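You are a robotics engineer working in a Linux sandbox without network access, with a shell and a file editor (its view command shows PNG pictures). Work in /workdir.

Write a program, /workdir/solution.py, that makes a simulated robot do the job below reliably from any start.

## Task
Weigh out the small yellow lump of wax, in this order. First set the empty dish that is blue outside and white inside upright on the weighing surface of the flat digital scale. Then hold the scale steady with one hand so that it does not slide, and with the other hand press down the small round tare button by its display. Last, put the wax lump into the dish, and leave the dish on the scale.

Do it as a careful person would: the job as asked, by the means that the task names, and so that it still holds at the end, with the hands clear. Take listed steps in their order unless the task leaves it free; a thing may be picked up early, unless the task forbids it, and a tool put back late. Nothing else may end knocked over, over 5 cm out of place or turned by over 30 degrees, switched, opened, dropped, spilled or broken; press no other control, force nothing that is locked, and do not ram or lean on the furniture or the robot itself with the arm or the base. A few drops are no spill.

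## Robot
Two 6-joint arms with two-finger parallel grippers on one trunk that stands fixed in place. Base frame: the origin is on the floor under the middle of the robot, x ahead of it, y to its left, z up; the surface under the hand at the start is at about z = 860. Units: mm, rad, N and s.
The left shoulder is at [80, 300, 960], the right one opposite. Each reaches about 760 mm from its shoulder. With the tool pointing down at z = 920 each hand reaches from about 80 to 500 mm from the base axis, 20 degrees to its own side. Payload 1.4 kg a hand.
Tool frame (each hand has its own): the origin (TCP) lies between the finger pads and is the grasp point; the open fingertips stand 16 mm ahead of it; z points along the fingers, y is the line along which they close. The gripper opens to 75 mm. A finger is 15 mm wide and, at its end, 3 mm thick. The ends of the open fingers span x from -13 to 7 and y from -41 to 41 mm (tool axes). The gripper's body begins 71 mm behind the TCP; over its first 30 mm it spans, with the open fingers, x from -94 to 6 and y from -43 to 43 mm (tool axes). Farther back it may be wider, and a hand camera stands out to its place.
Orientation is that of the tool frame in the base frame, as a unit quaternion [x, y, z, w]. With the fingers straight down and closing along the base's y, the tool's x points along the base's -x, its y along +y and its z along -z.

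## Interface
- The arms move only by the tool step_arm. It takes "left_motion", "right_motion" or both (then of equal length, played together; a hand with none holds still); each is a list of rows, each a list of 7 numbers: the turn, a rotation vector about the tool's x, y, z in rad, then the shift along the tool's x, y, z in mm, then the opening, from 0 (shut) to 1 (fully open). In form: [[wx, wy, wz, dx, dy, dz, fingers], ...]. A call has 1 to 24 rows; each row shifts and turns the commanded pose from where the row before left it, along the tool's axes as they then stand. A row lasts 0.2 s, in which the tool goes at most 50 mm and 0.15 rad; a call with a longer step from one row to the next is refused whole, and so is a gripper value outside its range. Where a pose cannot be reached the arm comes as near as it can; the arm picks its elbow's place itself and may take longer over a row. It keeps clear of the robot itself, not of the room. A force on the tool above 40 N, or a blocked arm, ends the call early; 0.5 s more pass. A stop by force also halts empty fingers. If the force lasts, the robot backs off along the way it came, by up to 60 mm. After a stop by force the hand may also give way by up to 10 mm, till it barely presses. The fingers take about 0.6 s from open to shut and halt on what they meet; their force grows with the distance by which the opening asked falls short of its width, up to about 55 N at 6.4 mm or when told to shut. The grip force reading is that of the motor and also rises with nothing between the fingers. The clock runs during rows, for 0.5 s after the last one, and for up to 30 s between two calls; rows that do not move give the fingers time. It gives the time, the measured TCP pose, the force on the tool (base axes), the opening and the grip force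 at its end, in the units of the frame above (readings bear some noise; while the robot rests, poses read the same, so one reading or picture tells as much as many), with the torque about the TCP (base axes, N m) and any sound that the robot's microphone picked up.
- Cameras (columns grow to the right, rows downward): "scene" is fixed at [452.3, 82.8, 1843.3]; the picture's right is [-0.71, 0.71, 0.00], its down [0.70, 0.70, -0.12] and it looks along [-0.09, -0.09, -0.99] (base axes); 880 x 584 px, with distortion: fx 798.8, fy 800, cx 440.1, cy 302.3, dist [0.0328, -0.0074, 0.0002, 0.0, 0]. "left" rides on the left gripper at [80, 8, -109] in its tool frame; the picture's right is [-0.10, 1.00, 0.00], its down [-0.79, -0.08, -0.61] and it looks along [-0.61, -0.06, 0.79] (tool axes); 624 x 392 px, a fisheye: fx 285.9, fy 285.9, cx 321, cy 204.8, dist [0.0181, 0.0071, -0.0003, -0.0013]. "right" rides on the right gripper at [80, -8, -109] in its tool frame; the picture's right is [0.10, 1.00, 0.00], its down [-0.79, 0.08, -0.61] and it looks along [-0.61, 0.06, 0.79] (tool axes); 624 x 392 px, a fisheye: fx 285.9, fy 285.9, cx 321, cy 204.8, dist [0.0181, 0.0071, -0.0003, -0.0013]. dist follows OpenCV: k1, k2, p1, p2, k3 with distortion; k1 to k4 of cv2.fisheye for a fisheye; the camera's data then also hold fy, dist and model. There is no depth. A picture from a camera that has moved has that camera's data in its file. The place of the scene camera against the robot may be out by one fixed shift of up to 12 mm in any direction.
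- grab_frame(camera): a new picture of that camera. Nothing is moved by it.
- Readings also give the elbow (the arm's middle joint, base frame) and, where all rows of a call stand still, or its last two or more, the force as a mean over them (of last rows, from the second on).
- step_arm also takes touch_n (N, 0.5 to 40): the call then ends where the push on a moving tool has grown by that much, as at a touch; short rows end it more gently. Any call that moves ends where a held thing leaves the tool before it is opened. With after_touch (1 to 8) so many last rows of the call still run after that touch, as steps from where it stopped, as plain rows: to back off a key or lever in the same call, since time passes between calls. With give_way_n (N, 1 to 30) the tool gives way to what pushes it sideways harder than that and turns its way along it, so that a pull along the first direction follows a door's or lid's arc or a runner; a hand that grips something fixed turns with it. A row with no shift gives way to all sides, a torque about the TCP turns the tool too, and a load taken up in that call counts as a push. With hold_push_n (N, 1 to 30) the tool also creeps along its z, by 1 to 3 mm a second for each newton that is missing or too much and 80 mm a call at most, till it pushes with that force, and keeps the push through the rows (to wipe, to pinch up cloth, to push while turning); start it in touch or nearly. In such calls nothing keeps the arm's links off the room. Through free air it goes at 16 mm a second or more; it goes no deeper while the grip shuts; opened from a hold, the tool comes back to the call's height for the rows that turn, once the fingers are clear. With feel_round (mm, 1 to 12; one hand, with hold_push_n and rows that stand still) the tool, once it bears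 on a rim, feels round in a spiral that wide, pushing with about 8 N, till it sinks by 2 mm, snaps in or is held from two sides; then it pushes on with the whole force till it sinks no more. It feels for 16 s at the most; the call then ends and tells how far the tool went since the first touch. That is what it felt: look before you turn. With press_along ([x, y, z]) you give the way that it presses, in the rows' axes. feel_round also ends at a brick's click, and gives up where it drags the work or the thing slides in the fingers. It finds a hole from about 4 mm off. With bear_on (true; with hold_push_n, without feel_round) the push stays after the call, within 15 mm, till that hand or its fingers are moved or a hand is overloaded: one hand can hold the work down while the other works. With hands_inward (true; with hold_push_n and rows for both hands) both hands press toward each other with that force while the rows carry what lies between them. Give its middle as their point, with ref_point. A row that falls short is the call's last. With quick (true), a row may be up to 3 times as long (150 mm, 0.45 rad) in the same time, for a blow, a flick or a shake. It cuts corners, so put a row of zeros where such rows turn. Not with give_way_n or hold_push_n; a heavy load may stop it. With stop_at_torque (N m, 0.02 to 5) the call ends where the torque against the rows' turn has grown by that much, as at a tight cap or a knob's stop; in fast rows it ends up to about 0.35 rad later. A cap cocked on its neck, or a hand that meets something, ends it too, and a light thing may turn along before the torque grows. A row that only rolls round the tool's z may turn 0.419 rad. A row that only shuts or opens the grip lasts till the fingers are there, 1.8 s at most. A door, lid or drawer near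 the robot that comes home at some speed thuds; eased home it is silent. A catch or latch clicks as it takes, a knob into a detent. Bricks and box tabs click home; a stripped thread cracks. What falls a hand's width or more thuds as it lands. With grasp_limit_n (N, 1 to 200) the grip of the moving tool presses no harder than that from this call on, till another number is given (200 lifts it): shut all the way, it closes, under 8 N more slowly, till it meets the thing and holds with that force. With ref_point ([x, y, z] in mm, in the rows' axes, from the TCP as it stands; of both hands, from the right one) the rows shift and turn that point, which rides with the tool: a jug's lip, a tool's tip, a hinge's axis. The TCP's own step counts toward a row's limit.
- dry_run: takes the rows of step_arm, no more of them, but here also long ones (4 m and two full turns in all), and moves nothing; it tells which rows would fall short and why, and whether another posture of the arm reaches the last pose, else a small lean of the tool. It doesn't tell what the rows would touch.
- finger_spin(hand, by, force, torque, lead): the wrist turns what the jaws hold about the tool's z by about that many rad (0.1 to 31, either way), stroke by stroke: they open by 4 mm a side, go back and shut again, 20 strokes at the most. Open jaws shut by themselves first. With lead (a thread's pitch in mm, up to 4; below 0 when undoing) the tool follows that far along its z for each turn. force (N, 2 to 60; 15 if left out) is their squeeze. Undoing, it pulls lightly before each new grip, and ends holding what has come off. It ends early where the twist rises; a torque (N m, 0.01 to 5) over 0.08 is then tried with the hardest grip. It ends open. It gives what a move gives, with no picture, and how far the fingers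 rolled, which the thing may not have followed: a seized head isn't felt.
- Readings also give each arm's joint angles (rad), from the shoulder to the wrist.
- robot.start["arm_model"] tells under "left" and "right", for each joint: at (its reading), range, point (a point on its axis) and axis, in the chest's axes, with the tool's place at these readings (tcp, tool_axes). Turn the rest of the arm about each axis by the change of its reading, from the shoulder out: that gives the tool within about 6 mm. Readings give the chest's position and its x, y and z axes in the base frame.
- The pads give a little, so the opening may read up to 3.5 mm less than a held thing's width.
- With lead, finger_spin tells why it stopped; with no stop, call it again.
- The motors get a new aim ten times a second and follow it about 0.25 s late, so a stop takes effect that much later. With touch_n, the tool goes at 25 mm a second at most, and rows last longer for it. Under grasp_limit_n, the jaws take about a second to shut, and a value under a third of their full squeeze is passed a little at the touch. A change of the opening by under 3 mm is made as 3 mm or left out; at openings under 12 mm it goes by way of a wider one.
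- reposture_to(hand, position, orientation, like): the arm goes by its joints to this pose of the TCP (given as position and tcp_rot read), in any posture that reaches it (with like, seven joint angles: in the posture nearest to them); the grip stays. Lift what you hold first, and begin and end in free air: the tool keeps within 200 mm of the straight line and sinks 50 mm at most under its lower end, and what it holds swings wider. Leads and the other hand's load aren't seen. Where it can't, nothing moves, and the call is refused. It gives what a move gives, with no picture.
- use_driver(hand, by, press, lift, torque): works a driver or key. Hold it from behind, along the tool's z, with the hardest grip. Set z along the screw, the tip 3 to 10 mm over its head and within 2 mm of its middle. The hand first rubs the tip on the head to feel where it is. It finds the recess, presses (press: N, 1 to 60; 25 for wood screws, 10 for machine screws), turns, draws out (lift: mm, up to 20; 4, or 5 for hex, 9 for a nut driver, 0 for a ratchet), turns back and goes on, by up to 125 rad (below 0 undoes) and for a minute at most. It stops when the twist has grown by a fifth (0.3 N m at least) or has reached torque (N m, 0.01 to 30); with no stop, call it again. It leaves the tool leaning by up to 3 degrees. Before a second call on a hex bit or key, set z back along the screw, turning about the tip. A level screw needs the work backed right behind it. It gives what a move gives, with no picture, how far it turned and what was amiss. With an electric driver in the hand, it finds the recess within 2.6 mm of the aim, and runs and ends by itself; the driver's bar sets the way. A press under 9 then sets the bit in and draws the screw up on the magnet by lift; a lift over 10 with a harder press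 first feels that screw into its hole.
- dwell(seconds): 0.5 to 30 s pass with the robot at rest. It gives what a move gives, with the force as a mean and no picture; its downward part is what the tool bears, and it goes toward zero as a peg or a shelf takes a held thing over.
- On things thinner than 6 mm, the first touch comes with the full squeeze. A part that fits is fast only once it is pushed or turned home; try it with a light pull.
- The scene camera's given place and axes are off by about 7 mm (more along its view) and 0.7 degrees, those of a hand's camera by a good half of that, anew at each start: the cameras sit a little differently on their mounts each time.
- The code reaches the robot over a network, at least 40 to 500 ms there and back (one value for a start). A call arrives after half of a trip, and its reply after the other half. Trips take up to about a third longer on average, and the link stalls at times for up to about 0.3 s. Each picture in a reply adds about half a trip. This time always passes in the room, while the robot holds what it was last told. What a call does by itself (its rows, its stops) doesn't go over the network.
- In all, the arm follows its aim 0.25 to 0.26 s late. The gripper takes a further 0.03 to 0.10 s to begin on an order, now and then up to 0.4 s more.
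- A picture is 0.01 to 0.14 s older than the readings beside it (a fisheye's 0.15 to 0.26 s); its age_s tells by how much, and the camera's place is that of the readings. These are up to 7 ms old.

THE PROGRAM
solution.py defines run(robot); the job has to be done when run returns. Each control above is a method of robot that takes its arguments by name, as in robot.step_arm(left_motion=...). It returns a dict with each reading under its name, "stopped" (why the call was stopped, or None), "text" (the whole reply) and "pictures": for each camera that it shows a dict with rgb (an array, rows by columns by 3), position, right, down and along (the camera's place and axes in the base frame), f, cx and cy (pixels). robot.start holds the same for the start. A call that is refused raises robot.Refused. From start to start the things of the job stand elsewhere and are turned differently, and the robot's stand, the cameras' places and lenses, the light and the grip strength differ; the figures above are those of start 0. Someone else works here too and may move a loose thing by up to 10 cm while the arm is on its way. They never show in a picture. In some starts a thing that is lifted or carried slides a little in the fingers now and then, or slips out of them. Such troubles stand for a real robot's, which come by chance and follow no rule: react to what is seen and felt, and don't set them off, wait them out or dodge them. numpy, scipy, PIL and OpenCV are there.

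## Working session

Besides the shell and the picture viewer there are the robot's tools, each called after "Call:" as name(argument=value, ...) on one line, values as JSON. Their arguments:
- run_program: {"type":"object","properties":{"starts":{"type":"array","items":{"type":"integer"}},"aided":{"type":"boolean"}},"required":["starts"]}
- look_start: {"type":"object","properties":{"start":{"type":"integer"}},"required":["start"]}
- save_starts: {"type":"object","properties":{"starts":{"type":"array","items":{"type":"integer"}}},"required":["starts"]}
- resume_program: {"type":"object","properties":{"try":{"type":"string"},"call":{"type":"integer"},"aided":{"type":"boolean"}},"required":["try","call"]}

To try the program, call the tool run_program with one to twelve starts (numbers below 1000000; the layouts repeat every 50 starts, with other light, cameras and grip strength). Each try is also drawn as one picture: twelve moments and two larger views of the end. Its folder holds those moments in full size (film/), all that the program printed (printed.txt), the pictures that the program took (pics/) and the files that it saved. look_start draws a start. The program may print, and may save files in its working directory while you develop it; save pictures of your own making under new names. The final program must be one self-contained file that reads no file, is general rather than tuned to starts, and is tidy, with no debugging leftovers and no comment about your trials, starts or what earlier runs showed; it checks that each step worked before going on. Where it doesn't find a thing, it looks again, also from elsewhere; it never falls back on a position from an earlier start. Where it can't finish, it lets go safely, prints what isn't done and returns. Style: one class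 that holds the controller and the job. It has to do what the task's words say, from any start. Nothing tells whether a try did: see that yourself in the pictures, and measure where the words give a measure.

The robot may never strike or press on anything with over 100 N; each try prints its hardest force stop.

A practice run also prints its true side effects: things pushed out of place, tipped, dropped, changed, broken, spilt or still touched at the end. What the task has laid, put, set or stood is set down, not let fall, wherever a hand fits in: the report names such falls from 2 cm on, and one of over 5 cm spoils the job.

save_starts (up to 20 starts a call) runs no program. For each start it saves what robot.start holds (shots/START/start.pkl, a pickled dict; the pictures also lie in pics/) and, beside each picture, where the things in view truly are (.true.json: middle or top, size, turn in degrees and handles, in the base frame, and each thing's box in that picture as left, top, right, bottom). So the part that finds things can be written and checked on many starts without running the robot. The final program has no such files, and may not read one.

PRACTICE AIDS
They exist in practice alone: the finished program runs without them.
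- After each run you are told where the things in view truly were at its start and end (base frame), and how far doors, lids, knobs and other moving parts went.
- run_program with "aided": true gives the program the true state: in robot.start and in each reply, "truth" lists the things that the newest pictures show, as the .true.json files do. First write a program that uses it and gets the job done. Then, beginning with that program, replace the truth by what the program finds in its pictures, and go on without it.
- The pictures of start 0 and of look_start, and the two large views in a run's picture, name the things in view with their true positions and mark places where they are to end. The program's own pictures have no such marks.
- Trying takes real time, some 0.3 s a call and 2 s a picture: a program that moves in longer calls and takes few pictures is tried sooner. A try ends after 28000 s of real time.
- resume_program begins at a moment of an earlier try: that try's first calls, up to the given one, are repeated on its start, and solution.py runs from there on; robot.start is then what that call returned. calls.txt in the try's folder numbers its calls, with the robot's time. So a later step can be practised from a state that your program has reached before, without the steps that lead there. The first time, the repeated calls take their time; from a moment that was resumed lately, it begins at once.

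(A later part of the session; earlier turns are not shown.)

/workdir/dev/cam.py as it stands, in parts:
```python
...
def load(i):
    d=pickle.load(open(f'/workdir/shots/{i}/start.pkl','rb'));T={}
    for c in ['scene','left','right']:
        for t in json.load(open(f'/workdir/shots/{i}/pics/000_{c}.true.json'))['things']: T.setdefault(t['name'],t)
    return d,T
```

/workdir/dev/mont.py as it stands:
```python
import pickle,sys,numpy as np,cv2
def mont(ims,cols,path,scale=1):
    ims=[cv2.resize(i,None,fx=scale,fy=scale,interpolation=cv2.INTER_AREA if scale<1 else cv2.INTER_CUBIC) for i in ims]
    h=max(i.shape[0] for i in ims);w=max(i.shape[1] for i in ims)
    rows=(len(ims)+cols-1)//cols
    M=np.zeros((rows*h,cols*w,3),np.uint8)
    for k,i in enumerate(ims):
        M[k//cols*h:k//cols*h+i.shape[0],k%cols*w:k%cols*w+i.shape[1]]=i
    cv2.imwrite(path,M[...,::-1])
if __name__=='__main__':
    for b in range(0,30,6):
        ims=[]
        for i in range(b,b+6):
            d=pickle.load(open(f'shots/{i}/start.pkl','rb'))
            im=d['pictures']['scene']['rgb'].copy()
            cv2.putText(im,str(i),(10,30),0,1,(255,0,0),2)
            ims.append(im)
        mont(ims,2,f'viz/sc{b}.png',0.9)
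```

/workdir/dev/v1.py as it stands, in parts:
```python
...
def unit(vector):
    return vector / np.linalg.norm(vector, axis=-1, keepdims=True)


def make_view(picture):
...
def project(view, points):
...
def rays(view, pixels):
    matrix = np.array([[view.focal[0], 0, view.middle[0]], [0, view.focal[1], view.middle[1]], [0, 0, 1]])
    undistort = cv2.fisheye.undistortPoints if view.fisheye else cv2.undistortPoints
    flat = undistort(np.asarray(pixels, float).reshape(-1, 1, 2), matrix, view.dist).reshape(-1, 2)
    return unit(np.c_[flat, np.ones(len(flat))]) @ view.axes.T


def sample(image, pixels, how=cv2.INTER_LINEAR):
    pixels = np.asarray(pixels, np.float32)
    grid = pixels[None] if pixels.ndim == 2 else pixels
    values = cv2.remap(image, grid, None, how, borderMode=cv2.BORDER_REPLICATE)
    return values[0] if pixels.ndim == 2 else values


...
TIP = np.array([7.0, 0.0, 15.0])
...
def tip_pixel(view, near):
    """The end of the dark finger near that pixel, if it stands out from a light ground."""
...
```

View /workdir/start0/pics/000_scene.png

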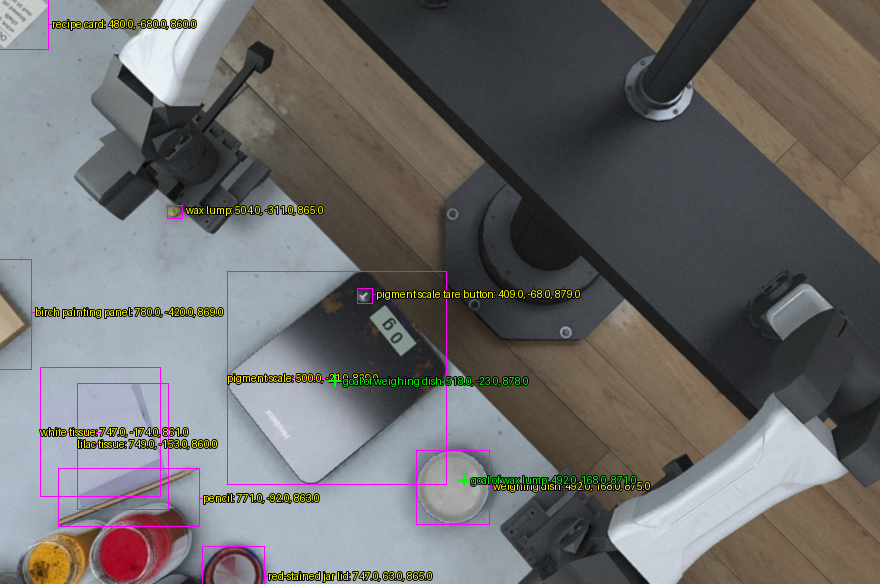

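View /workdir/viz/a.png

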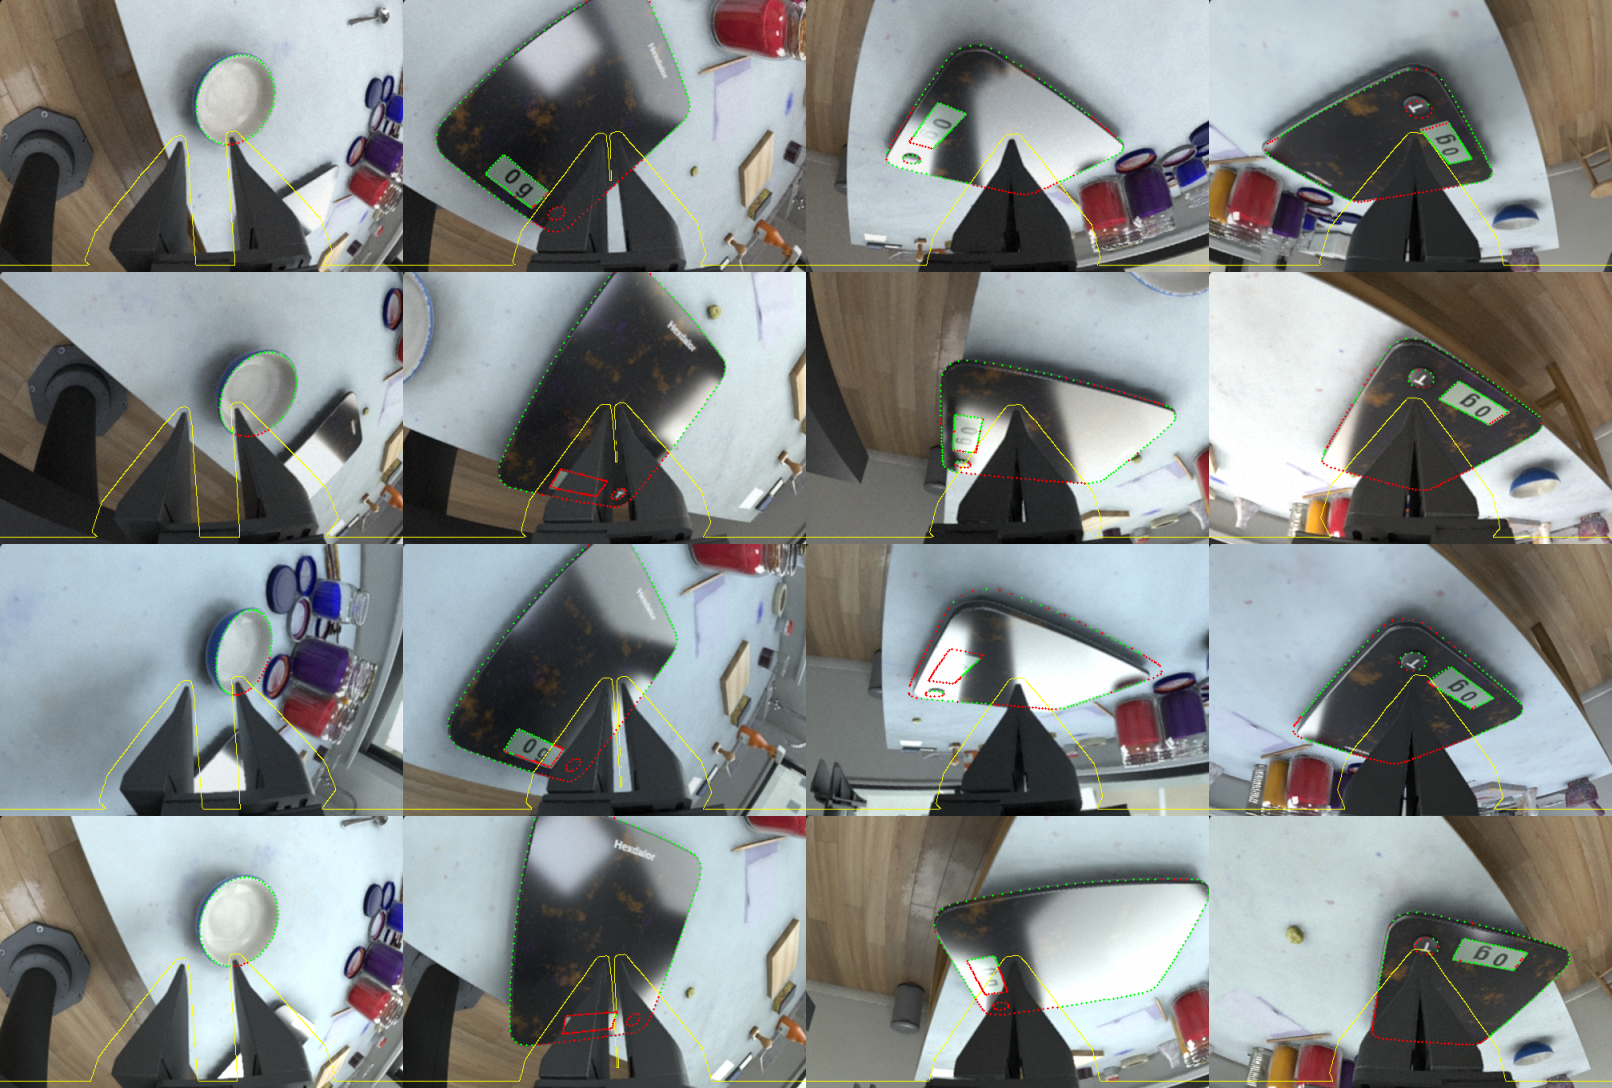

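```bash
cd /workdir; cat dev/exp3.py; cat dev/exp4.py; cat dev/exp5.py; cat dev/exp_pre.py; nproc; python3 -c "
import pickle
d=pickle.load(open('shots/0/start.pkl','rb'))
print(d['arm_model']['left'])
print(d.keys())
print(d['text'][:1500])
"
```

```text
def run(robot):
    x=X(robot);T=x.T
    def az(h,p): return np.arctan2(p[1]-(300 if h=='left' else -300),p[0]-60)
    def u(a): return np.array([np.cos(a),np.sin(a),0])
    def tilt(h,p,a,t0,roll=0):
        for t in range(t0,60,2):
            if all(x.arms[h].ik(p+u(a)*15+[0,0,dz],toolR(a,D(t),roll))[1]<.5 for dz in (0,40)): return D(t)
    Z=np.array([0,0,1.])
    park={h:(np.array([300,s*520,965.]),toolR(s*D(40),D(12))) for h,s in(('left',1),('right',-1))}
    for h in park: x.go(h,x.cmd[h][0]+Z*70,x.cmd[h][1],1,'up'); x.go(h,*park[h],1,'park')
    r=x.snap('scene','park')
    for t in r['truth']: T[t['name']]=t
    dish=np.array(T['weighing dish']['centre']); wax=np.array(T['wax lump']['centre']); s=T['pigment scale']
    S=lambda a,b: np.array(s['centre'])+rv([0,0,D(s['yaw'])])@[a,b,9]
    h='left';a=az(h,dish);g=dish-u(a)*40+Z*15;t=tilt(h,g,a,26,D(90));R=toolR(a,t,D(90))
    x.go(h,g-R[:,2]*90,R,1,'d0');x.snap(h,'d0')
    x.go(h,g-R[:,2]*50,R,.4,'d1');x.snap(h,'d1')
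    x.go(h,g-R[:,2]*90,R,.4,'d2')
    pan=S(0,18);a=az(h,pan);g=pan-u(a)*40+Z*30;t=tilt(h,g,a,26,D(90));R=toolR(a,t,D(90))
    x.go(h,g+Z*35,R,.1,'p0');x.snap(h,'p0');x.snap('scene','p0s')
    g=S(-55,-60);a=az(h,g)-D(20);t=tilt(h,g+Z*14,a,20);R=toolR(a,t)
    x.go(h,g+Z*80-u(a)*20,R,0,'h0');x.snap(h,'h0')
    x.go(h,g+Z*45,R,0,'h1');x.snap(h,'h1')
    x.go(h,g+Z*90,R,0,'h2');x.go(h,*park[h],0,'park')
    h='right';g=S(55,-86);a=az(h,g)+D(20);t=tilt(h,g+Z*14,a,20);R=toolR(a,t)
    x.go(h,g+Z*80-u(a)*20,R,0,'b0');x.snap(h,'b0')
    x.go(h,g+Z*45,R,0,'b1');x.snap(h,'b1')
    x.go(h,g+Z*90,R,1,'b2')
    a=az(h,wax);t=tilt(h,wax+Z*10,a,10);R=toolR(a,t)
    x.go(h,wax+Z*85-u(a)*30,R,1,'w0');x.snap(h,'w0')
    x.go(h,wax+Z*40-u(a)*10,R,.6,'w1');x.snap(h,'w1')
    r=x.r=robot.step_arm(right_motion=[[0,0,0,0,0,0,.6]]*15,hold_push_n=3,press_along=list(map(float,R.T@-Z)))
    print('PUSH',r['right_position'],r['right_force'],r['time_s'],r['stopped'],[l for l in r['text'].split('\n') if l.split(':')[0] not in r]);x.snap(h,'w2')
    r=x.r=robot.dwell(seconds=1);print('after',r['right_position'],r['right_force'])
    x.go(h,x.cmd[h][0]+Z*40,R,.6,'w3')
    x.save()
def run(robot):
    x=X(robot);T=x.T
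    def az(h,p): return np.arctan2(p[1]-(300 if h=='left' else -300),p[0]-60)
    def u(a): return np.array([np.cos(a),np.sin(a),0])
    def tilt(h,p,a,t0,roll=0):
        for t in range(t0,60,2):
            if all(x.arms[h].ik(p+u(a)*10+[0,0,dz],toolR(a,D(t),roll))[1]<.5 for dz in (0,40)): return D(t)
    def exact(h,p,R,g,tag):
        x.go(h,p,R,g,'.')
        for k in range(2): x.go(h,x.cmd[h][0]+.7*(p-x.pose(h)[0]),R,g,tag if k else '.')
    def extra(r): return [l for l in r['text'].split('\n') if l.split(':')[0] not in r or 'sound' in l]
    def push(h,R,g,n,rows=12,**kw):
        r=x.r=robot.step_arm(**{h+'_motion':[[0,0,0,0,0,0,g]]*rows},hold_push_n=n,press_along=list(map(float,R.T@-Z)),**kw)
        print('PUSH',h,r[h+'_position'],r[h+'_force'],r['time_s'],r['stopped'],extra(r),[t['now'] for t in r['truth'] if 'now' in t]);x.cmd[h]=(x.pose(h)[0]-Z*10,R)
    Z=np.array([0,0,1.])
    park={h:(np.array([300,s*520,965.]),toolR(s*D(40),D(12))) for h,s in(('left',1),('right',-1))}
    for h in park: x.go(h,x.cmd[h][0]+Z*70,x.cmd[h][1],1,'up'); x.go(h,*park[h],1,'park')
    r=x.snap('scene','park')
    for t in r['truth']: T[t['name']]=t
    dish=np.array(T['weighing dish']['centre']); wax=np.array(T['wax lump']['centre']); s=T['pigment scale']
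    S=lambda a,b: np.array(s['centre'])+rv([0,0,D(s['yaw'])])@[a,b,9]
    h='left';pan=S(0,18);t=tilt(h,pan-u(az(h,pan))*40+Z*30,az(h,pan),26,D(90));print('tilt',np.degrees(t))
    a=az(h,dish);g=dish-u(a)*42+Z*17;R=toolR(a,t,D(90))
    x.go(h,g-R[:,2]*60,R,.4,'d0');exact(h,g-R[:,2]*25,R,.4,'d1');exact(h,g,R,.4,'!d2');x.snap(h,'d2')
    x.go(h,*x.cmd[h],0,'!grip',tail=3,grasp_limit_n=20);x.snap(h,'grip')
    x.go(h,x.cmd[h][0]+Z*45,R,0,'!lift');r=x.snap(h,'lift');print([t for t in r['truth'] if 'dish' in t['name']],x.r['left_finger_force'])
    a=az(h,pan);g=pan-u(a)*42+Z*32;R=toolR(a,t,D(90))
    x.go(h,g+Z*25,R,0,'p0');x.snap(h,'p0');x.snap('scene','p0s')
    push(h,R,0,1);r=x.snap(h,'p1');print([t for t in r['truth'] if 'dish' in t['name']])
    x.go(h,*x.cmd[h],.3,'!open',tail=2);x.snap(h,'open')
    x.go(h,x.cmd[h][0]-R[:,2]*50+Z*20,R,.3,'back');x.snap('scene','placed')
    g=S(-55,-60);a=az(h,g)-D(20);t=tilt(h,g+Z*14,a,20);R=RL=toolR(a,t)
    x.go(h,g+Z*90-u(a)*20,R,0,'h0');x.snap(h,'h0')
    exact(h,g+Z*35,R,0,'h1');push(h,R,0,5,bear_on=True);x.snap(h,'held');x.snap('scene','helds')
    h='right';g=S(55,-86);a=az(h,g)+D(20);t=tilt(h,g+Z*14,a,20);R=toolR(a,t)
    x.go(h,g+Z*80-u(a)*20,R,0,'b0');x.snap(h,'b0')
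    exact(h,g+Z*35-u(a)*3,R,0,'!b1');x.snap(h,'b1');print(x.r['left_position'],x.r['left_force'])
    push(h,R,0,5);x.snap(h,'pressed');x.snap('scene','presseds')
    x.go(h,x.cmd[h][0]+Z*60,R,0,'!b2');x.snap(h,'b2')
    r=robot.dry_run(right_motion=[[0,0,0,0,0,0,0]]);print(r)
    x.go('left',x.cmd['left'][0]+Z*70,RL,0,'!lup');x.snap(h,'b3')
    p=x.cmd[h][0];r=x.r=robot.reposture_to(hand=h,position=list(map(float,p)),orientation=list(map(float,Rot.from_matrix(R).as_quat())));print(p,r['right_position'],r['time_s'],extra(r))
    x.save()
    g=S(55,-86);a=az('right',g)+D(10);x.go('right',g-u(a)*60+Z*110,toolR(a,D(15)),1,'.')
    h='left'
    for i,(px,py) in enumerate([(-58,-95),(-58,-78),(-58,-64),(-82,0)]):
        g=S(px,py);a=az(h,g)-D(20);t=tilt(h,g+Z*14,a,20);R=toolR(a,t);g=g-R@[3,0,16]-[4,0,0]
        x.go(h,g+Z*45,R,0,'.');exact(h,g+Z*15,R,0,'.');push(h,R,0,3,bear_on=True);x.snap('right',f'top{px},{py}');x.snap(h,'l')
        x.go(h,x.cmd[h][0]+Z*60,R,0,'.');x.cmd[h]=(x.pose(h)[0],R)
    g=S(-105,-40);a=az(h,g)-D(20);t=tilt(h,g-Z*5,a,20);R=toolR(a,t);g=g-R@[3,0,16]
    x.go(h,g+Z*45,R,0,'.');exact(h,g-Z*10,R,0,'!side');d=(S(1,0)-S(0,0))
    for k in range(8):
        x.go(h,x.cmd[h][0]+d*5,R,0,'!s',tail=1);r=x.snap('right',f'side{k}');print([t['centre'] for t in r['truth'] if t['name']=='pigment scale'])
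    x.snap(h,'l');x.save()
def run(robot):
    x=X(robot);T=x.T
    def az(h,p): return np.arctan2(p[1]-(300 if h=='left' else -300),p[0]-60)
    def u(a): return np.array([np.cos(a),np.sin(a),0])
    def tilt(h,p,a,t0,roll=0):
        for t in range(t0,60,2):
            if all(x.arms[h].ik(p+u(a)*10+[0,0,dz],toolR(a,D(t),roll))[1]<.5 for dz in (0,40)): return D(t)
    def exact(h,p,R,g,tag):
        x.go(h,p,R,g,'.')
        for k in range(2): x.go(h,x.cmd[h][0]+.7*(p-x.pose(h)[0]),R,g,tag if k else '.')
    def extra(r): return [l for l in r['text'].split('\n') if l.split(':')[0] not in r or 'sound' in l]
    def push(h,R,g,n,rows=12,**kw):
        r=x.r=robot.step_arm(**{h+'_motion':[[0,0,0,0,0,0,g]]*rows},hold_push_n=n,press_along=list(map(float,R.T@-Z)),**kw)
        print('PUSH',h,r[h+'_position'],r[h+'_force'],r['time_s'],r['stopped'],extra(r),[t['now'] for t in r['truth'] if 'now' in t]);x.cmd[h]=(x.pose(h)[0]-Z*10,R)
    Z=np.array([0,0,1.])
    park={h:(np.array([300,s*520,965.]),toolR(s*D(40),D(12))) for h,s in(('left',1),('right',-1))}
    for h in park: x.go(h,x.cmd[h][0]+Z*70,x.cmd[h][1],1,'up'); x.go(h,*park[h],1,'park')
    r=x.snap('scene','park')
    for t in r['truth']: T[t['name']]=t
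    dish=np.array(T['weighing dish']['centre']); wax=np.array(T['wax lump']['centre']); s=T['pigment scale']
    S=lambda a,b: np.array(s['centre'])+rv([0,0,D(s['yaw'])])@[a,b,9]
2
{'at': [0.00436, 0.4653, 0.0, 1.62525, 1.05523, 1.5797, -0.00419], 'range': [[-2.58309, 3.01942], [-1.53589, 2.05949], [0.0, 0.0], [0.03491, 3.05433], [-1.53589, 1.53589], [0.03491, 3.10669], [-2.05949, 2.05949]], 'point': [[60.0, 300.0, -40.9], [80.0, 299.9, 0.0], [80.0, 299.9, 0.0], [198.5, 299.4, 235.9], [440.9, 298.3, 166.3], [480.1, 298.2, 92.2], [440.5, 298.7, 57.0]], 'axis': [[0.0, 0.0, -1.0], [0.0043, 1.0, 0.0], [0.0, 0.0, 0.0], [0.0043, 1.0, 0.0], [0.0043, 1.0, 0.0], [1.0, -0.0043, -0.0041], [0.004, -0.0089, 1.0]], 'slides': [False, False, False, False, False, False, False], 'tcp': [395.9, 300.2, -73.8], 'tool_axes': [[-1.0, 0.0085, 0.0041], [0.0086, 0.9999, 0.0088], [-0.004, 0.0089, -1.0]]}
dict_keys(['stopped', 'text', 'time_s', 'left_position', 'left_tcp_rot', 'left_force', 'left_ft_torque', 'left_finger_gap', 'left_finger_force', 'left_joint angles', 'left_elbow', 'right_position', 'right_tcp_rot', 'right_force', 'right_ft_torque', 'right_finger_gap', 'right_finger_force', 'right_joint angles', 'right_elbow', 'chest position', 'chest axes', 'pictures', 'arm_model'])
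time_s: 0.0
left_position: [395.9, 300.2, 886.3]
left_tcp_rot: [0.004, 1.0, 0.004, -0.002]
left_force: [0.0, -0.9, 0.6]
left_ft_torque: [0.03, 0.01, 0.03]
left_finger_gap: 74.9
left_finger_force: 0.0
left_joint angles: [0.003, 0.466, 0.0, 1.625, 1.056, 1.58, -0.003]
left_elbow: [198.0, 298.8, 1196.0]
right_position: [398.0, -299.5, 885.5]
right_tcp_rot: [-0.005, 1.0, -0.003, 0.004]
right_force: [0.5, 0.2, 0.4]
right_ft_torque: [-0.01, 0.03, -0.03]
right_finger_gap: 74.9
right_finger_force: 0.0
right_joint angles: [0.005, 0.464, 0.0, 1.628, 1.044, 1.578, -0.005]
right_elbow: [198.1, -299.1, 1196.2]
chest position: [-0.1, 0.1, 960.1]
chest axes: [[1.0, 0.0, 0.0], [0.0, 1.0, 0.0], [0.0, 0.0, 1.0]]
```

```bash
cd /workdir; cat > dev/t5.py <<'E'
import sys,time,pickle;sys.path.insert(0,'dev')
from v1 import *
from mont import mont
np.set_printoptions(precision=1,suppress=True,linewidth=200)
def rd(r,h): return np.array(r[h+'_position']),Rotation.from_quat(r[h+'_tcp_rot']).as_matrix(),r[h+'_finger_gap']
L=pickle.load(open('runs/003_start5/log.pkl','rb'))
print([t for t,r,g in L])
ims=[]
for t,r,g in L[:6]:
    h=list(g['pictures'])[0]
    if h=='scene': continue
    v=make_view(g['pictures'][h]);p,R,gap=rd(r,h)
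    print(t,gap,(v.at-p)@R)
    for s in(-1,1):
        near=project(v,p+R@(TIP+[0,s*(gap/2+1),0]))
        l,tp=np.round(near).astype(int)-24
        im=cv2.resize(v.rgb[tp:tp+48,l:l+48],None,fx=6,fy=6,interpolation=cv2.INTER_CUBIC)
        cv2.circle(im,tuple(np.round((near-[l,tp]+.5)*6).astype(int)),2,(255,0,0),-1)
        q=tip_pixel(v,near)
        if q is not None: cv2.circle(im,tuple(np.round((q-[l,tp]+.5)*6).astype(int)),2,(0,255,0),-1)
        print('   ',near,q)
        ims.append(im)
mont(ims,4,'viz/a.png',1)
E
python3 dev/t5.py
```

```text
['g75', 'g0.6', 'g0.4', 'g0.15', 'g0', 's', 'd1', 'd2', 'd3', 'd3s', 'd4', 'd6', 'd6s', 'b0', 'b1', 'b2', 'b3', 'bs']
g75 75.1 [  79.2    6.8 -109.7]
    [247.4 174.4] None
    [396.7 161.7] [393.8 169.5]
g0.6 44.9 [  79.2    6.9 -109.7]
    [275.3 171.4] [266.9 180.2]
    [367.3 163.6] [364.2 171.5]
g0.4 29.9 [  79.3    6.9 -109.6]
    [289.7 170.2] [281.6 178.8]
    [352.7 164.9] [348.7 172.8]
g0.15 11.0 [  79.3    6.9 -109.6]
    [308.2 168.5] [300.5 177. ]
    [333.9 166.3] [329.3 174.5]
g0 0.0 [  79.3    7.  -109.6]
    [318.9 167.5] [314.9 175.5]
    [322.8 167.1] [314.9 175.5]
```

View /workdir/viz/a.png

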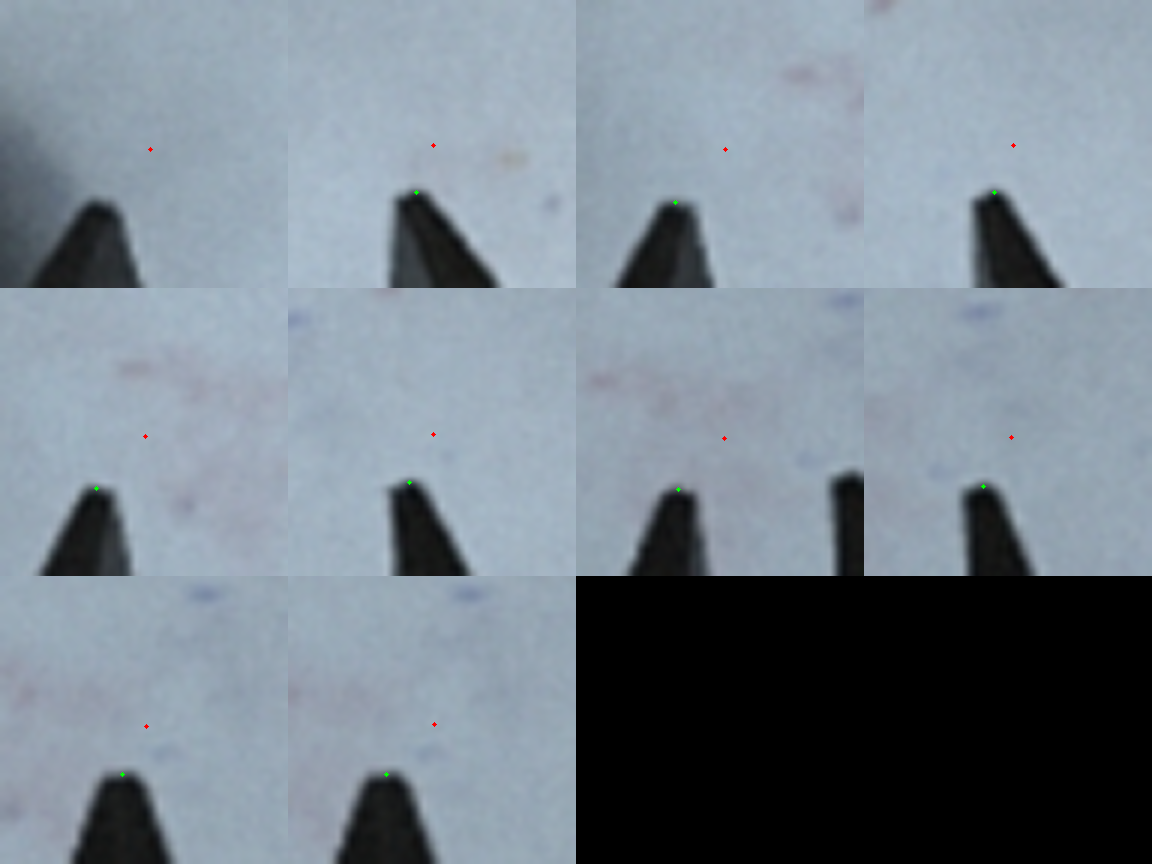

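```bash
cd /workdir; cat > dev/t6.py <<'E'
import sys,time,pickle;sys.path.insert(0,'dev')
from v1 import *
from mont import mont
np.set_printoptions(precision=1,suppress=True,linewidth=200)
def rd(r,h): return np.array(r[h+'_position']),Rotation.from_quat(r[h+'_tcp_rot']).as_matrix(),r[h+'_finger_gap']
S=[];acc=[];acc2=[]
for i in range(30):
    d=pickle.load(open(f'shots/{i}/start.pkl','rb'))
    for h in('left','right'):
        v=make_view(d['pictures'][h]);p,R,gap=rd(d,h)
        across=R[:,1]*(gap+3.2)
        tips=[tip_pixel(v,project(v,p+R@TIP+s*across)) for s in(-.5,.5)]
        if any(t is None for t in tips): continue
        sights=rays(v,tips);lengths=np.linalg.lstsq(np.c_[-sights[0],sights[1]],across,rcond=None)[0]
        miss=np.linalg.norm(lengths[1]*sights[1]-lengths[0]*sights[0]-across)
        shift=TIP-(v.at+lengths@sights/2-p)@R
        print(i,h,(v.at-p)@R,shift,'%.1f'%miss,v.focal,v.middle)
        if miss>2.5: continue
        S.append(shift);v.at+=R@shift
        for s in(-1,1):
            y,z=np.meshgrid(np.arange(-20,45,.1),np.arange(25,-75,-.1))
            P=np.stack([np.full_like(y,7),s*(y+gap/2),z],-1)
            im=sample(v.rgb,project(v,p+P@R.T)).astype(float);acc.append(im/np.median(im[:40])*160)
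            x,z=np.meshgrid(np.arange(-45,20,.1),np.arange(25,-75,-.1))
            P=np.stack([x,np.full_like(y,s*gap/2),z],-1)
            im=sample(v.rgb,project(v,p+P@R.T)).astype(float);acc2.append(im/np.median(im[:40])*160)
S=np.array(S);print(len(S),S.mean(0),S.std(0))
ims=[]
for a,x0 in((acc,-20),(acc2,-45)):
    m=np.clip(np.median(a,0),0,255).astype(np.uint8)
    for k in range(-50,50,10):
        cv2.line(m,((k-x0)*10,0),((k-x0)*10,999),(255,0,0) if k==0 else (0,120,0),1)
    for k in range(20,-80,-10):
        cv2.line(m,(0,(25-k)*10),(649,(25-k)*10),(255,0,0) if k==0 else (0,120,0),1)
    ims.append(m)
mont(ims,2,'viz/a.png',.9)
E
python3 dev/t6.py
```

```text
0 left [  81.1    8.3 -109.6] [-6.5  1.4  0.2] 0.6 [285.9 285.9] [321.  204.8]
0 right [  79.1   -7.7 -108.5] [ 1.5  1.5 -1.9] 0.4 [285.9 285.9] [321.  204.8]
4 right [  81.    -8.4 -108. ] [-3.4  1.7  1.8] 0.0 [285.9 285.9] [321.  204.8]
8 left [  81.     7.4 -109.6] [0.5 1.9 1.9] 0.4 [285.9 285.9] [321.  204.8]
9 right [  79.4   -8.5 -108.1] [ 3.4  1.4 -2.5] 0.3 [285.9 285.9] [321.  204.8]
16 right [  79.7   -8.2 -108. ] [ 3.9 -1.6 -7.3] 0.6 [285.9 285.9] [321.  204.8]
18 left [  79.     6.7 -109.7] [ 4.9 -1.2  3.8] 0.8 [285.9 285.9] [321.  204.8]
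21 left [  79.7    7.1 -107.5] [  3.1   1.3 -12.3] 0.2 [285.9 285.9] [321.  204.8]
29 right [  78.    -7.5 -106.3] [11.4  0.4 -8.8] 0.2 [285.9 285.9] [321.  204.8]
9 [ 2.1  0.7 -2.8] [4.8 1.2 5.2]
```

View /workdir/viz/a.png

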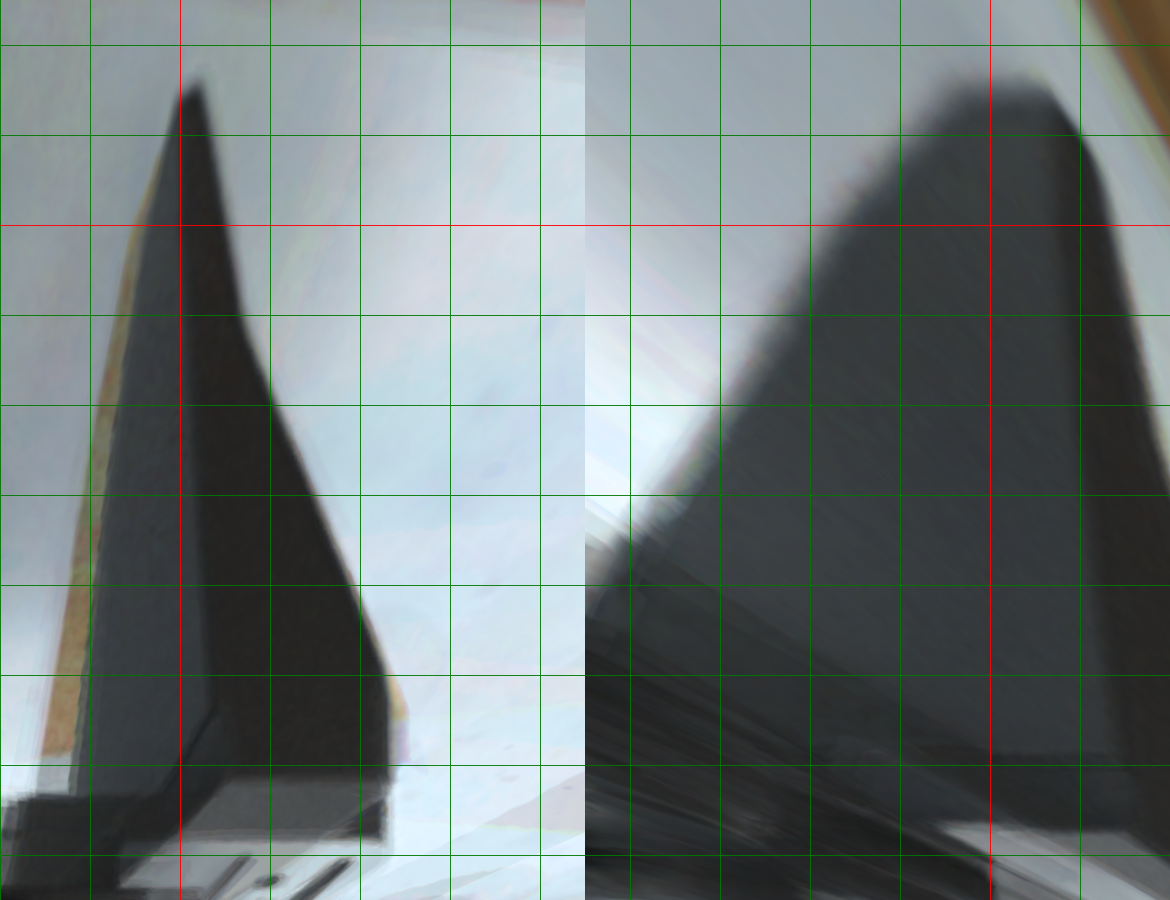

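```bash
cd /workdir; cat > dev/t7.py <<'E'
import sys,time,pickle;sys.path.insert(0,'dev')
from v1 import *
from mont import mont
np.set_printoptions(precision=1,suppress=True,linewidth=200)
def rd(r,h): return np.array(r[h+'_position']),Rotation.from_quat(r[h+'_tcp_rot']).as_matrix(),r[h+'_finger_gap']
TIP=np.array([7.,0,16])
FINGER_END = np.array([[-22, 0, -7], [-15, 0, 4], [-4, 0, 15.5], [7, 0.6, 16], [7, 2.6, 16], [7, 4.9, 2], [7, 7, -11]])
def finger_offset(view, corners):
    """By how many pixels the dark end of a finger lies off its expected corners, and how clearly."""
    pixels = project(view, corners)
    along = np.diff(pixels, axis=0)
    out = unit(along[:, ::-1] * [1, -1])
    out *= np.sign(np.sum(out * (pixels[:-1] - pixels.mean(0))))
    points = (pixels[:-1] + np.linspace(0.1, 0.9, 5)[:, None, None] * along).reshape(-1, 2)
    out = np.tile(out, (5, 1)) * 1.5
    offsets = np.mgrid[-28:28:0.4, -28:28:0.4].reshape(2, -1).T
    light = cv2.GaussianBlur(np.log(view.rgb.max(2).astype(np.float32) + 15), (0, 0), 0.7)
    outside, inside = (sample(light, offsets[:, None] + points + step) for step in (out, -out))
    marks = np.mean(np.sqrt(np.maximum(outside - inside, 0)), 1)
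    return offsets[marks.argmax()], marks.max()
def camera_shift(view,tcp,axes,gap):
    sights,marks=[],[]
    for side in(-1,1):
        corners=tcp+((FINGER_END+[0,gap/2,0])*[1,side,1])@axes.T
        off,m=finger_offset(view,corners);marks.append(m)
        sights.append(rays(view,project(view,tcp+axes@(TIP+[0,side*gap/2,0]))+off)[0])
        view.dbg.append(project(view,corners)+off)
    sights=np.array(sights);across=axes[:,1]*gap
    lengths = np.linalg.lstsq(np.c_[-sights[0], sights[1]], across, rcond=None)[0]
    miss = np.linalg.norm(lengths[1] * sights[1] - lengths[0] * sights[0] - across)
    return TIP - (view.at + lengths @ sights / 2 - tcp) @ axes,miss,marks
if __name__=='__main__':
  S=[];ims=[];acc=[];acc2=[]
  for i in range(30):
    d=pickle.load(open(f'shots/{i}/start.pkl','rb'))
    for h in('left','right'):
        v=make_view(d['pictures'][h]);p,R,gap=rd(d,h);v.dbg=[]
        shift,miss,marks=camera_shift(v,p,R,gap)
        print(i,h[0],shift,'%.1f'%miss,np.array(marks)*10,end=' | ' if h=='left' else '\n')
        for c in v.dbg:
            l,t=np.round(c[3]).astype(int)-[20,12]
            im=cv2.resize(np.clip(v.rgb[t:t+48,l:l+40]*1.4,0,255).astype(np.uint8),None,fx=2.5,fy=2.5,interpolation=cv2.INTER_CUBIC)
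            cv2.polylines(im,[np.round((c-[l,t]+.5)*2.5-.5).astype(np.int32)],False,(255,0,0),1);ims.append(im)
        if miss<1.5 and min(marks)>.4: S.append(shift)
  S=np.array(S);print(len(S),S.mean(0),S.std(0))
  mont(ims,16,'viz/a.png',1)
E
python3 dev/t7.py
```

```text
0 l [-6.9  1.5  1.3] 0.2 [9.2 9.3] | 0 r [ 1.5  1.4 -1.1] 0.1 [8.8 9.6]
1 l [-1.3 -0.8  1.1] 0.1 [6.7 4.9] | 1 r [-0.3 -2.  -1.5] 0.5 [6.  4.6]
2 l [ 4.1 -4.3 -0.4] 0.1 [6.2 5.4] | 2 r [ 5.1 -1.2 -3.7] 0.1 [5.3 5.5]
3 l [1.  4.7 1.3] 0.5 [7.  6.2] | 3 r [-2.6 -1.9  1.5] 0.0 [5.8 6.9]
4 l [ 6.5 -1.8 -5.9] 0.3 [10.6 10.4] | 4 r [-3.5  1.6  2.4] 0.2 [8.5 9.5]
5 l [2.2 2.8 5.8] 0.3 [10.5 10. ] | 5 r [-0.4 -1.1 -0.7] 0.5 [9.7 9.6]
6 l [ 2.3  1.1 -2.6] 0.9 [6.4 5.5] | 6 r [-1.4  8.1  3.5] 0.9 [8.6 8.8]
7 l [-0.4  0.5  6.1] 0.2 [6.4 5.1] | 7 r [ 1.7  1.2 -1.2] 0.5 [6.1 6.1]
8 l [0.5 2.1 3.1] 0.1 [6.2 5.7] | 8 r [-1.9  1.6  8. ] 0.2 [6.2 6.6]
9 l [ 4.2 -1.2 -1.1] 0.2 [9.7 9.7] | 9 r [ 3.4  1.2 -1.9] 0.2 [8.4 8.8]
10 l [ 1.5 -3.6  5.1] 0.7 [10.   9.4] | 10 r [ 0.6 -0.3 -1.6] 0.2 [10.   9.4]
11 l [-2.9  0.4  4. ] 0.2 [6.7 5.7] | 11 r [0.1 1.8 2.4] 0.4 [6.8 6.1]
12 l [ 0.4 -0.6 -1.9] 0.1 [10.4  9.6] | 12 r [ 0.8 -5.9  4.9] 0.4 [8.8 8.8]
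13 l [ 3.9 -0.6  6. ] 0.1 [6.6 6. ] | 13 r [0.2 0.2 3.9] 0.3 [6.2 6.5]
14 l [-1.   2.9  2.7] 0.8 [10.3  9.8] | 14 r [ 2.   1.1 -0.9] 0.1 [9.7 9.1]
15 l [-2.7  0.7  7.9] 0.1 [6.6 5.3] | 15 r [3.2 1.9 3.3] 0.1 [6.  6.1]
16 l [ 2.2 -1.   6.7] 0.4 [9.6 9.6] | 16 r [ 3.8 -1.8 -6.2] 0.6 [8.8 8.8]
17 l [8.  1.1 2.7] 1.0 [7.1 5.7] | 17 r [-0.1 -3.6  0.3] 1.0 [6.2 5.8]
18 l [ 5.2 -0.9  3.7] 0.9 [10.4  9.9] | 18 r [1.7 1.  0.4] 0.1 [6.5 5.9]
19 l [ 0.9 -2.6  2.8] 0.3 [9.4 8.5] | 19 r [-4.8  3.8  3. ] 0.3 [8.7 5.1]
20 l [ 3.5 -2.7 -0. ] 0.2 [6.7 6.2] | 20 r [-1.4  4.6 12.7] 0.2 [6.1 6.9]
21 l [  2.7   1.3 -10.6] 0.1 [10.   9.6] | 21 r [ 2.7 -1.8  2. ] 0.0 [9.1 9.9]
22 l [ 1.1  0.5 -1.2] 0.3 [8.8 9.1] | 22 r [ 5.8 -1.9 -3.2] 0.3 [9.2 7.2]
23 l [ 1.4  3.6 -0.7] 0.7 [6.9 6.7] | 23 r [ 0.4 -0.9  2.3] 0.5 [8.4 8.6]
24 l [0.9 0.7 3.8] 0.6 [9.1 9. ] | 24 r [-0.9  5.3  0.3] 0.3 [8.6 8. ]
25 l [-3.9  1.7  3. ] 0.5 [6.6 6.7] | 25 r [-2.1 -0.6  2.2] 0.2 [6.4 7. ]
26 l [ 3.6 -2.4  0.6] 0.2 [6.4 5.2] | 26 r [-0.6  3.8  0.6] 0.1 [5.8 6.1]
27 l [4.5 4.4 1.6] 0.1 [9.6 8.8] | 27 r [-4.8  1.2  3.8] 0.1 [9.6 8.6]
28 l [11.  -0.9 -9. ] 0.1 [6.1 6. ] | 28 r [-5.4  2.   2.9] 0.1 [6.  6.5]
29 l [-1.4  0.8  7.6] 0.2 [10.5  9.6] | 29 r [11.6  0.2 -7.9] 0.3 [8.7 9.2]
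60 [1.1 0.4 1.2] [3.5 2.5 4.1]
```

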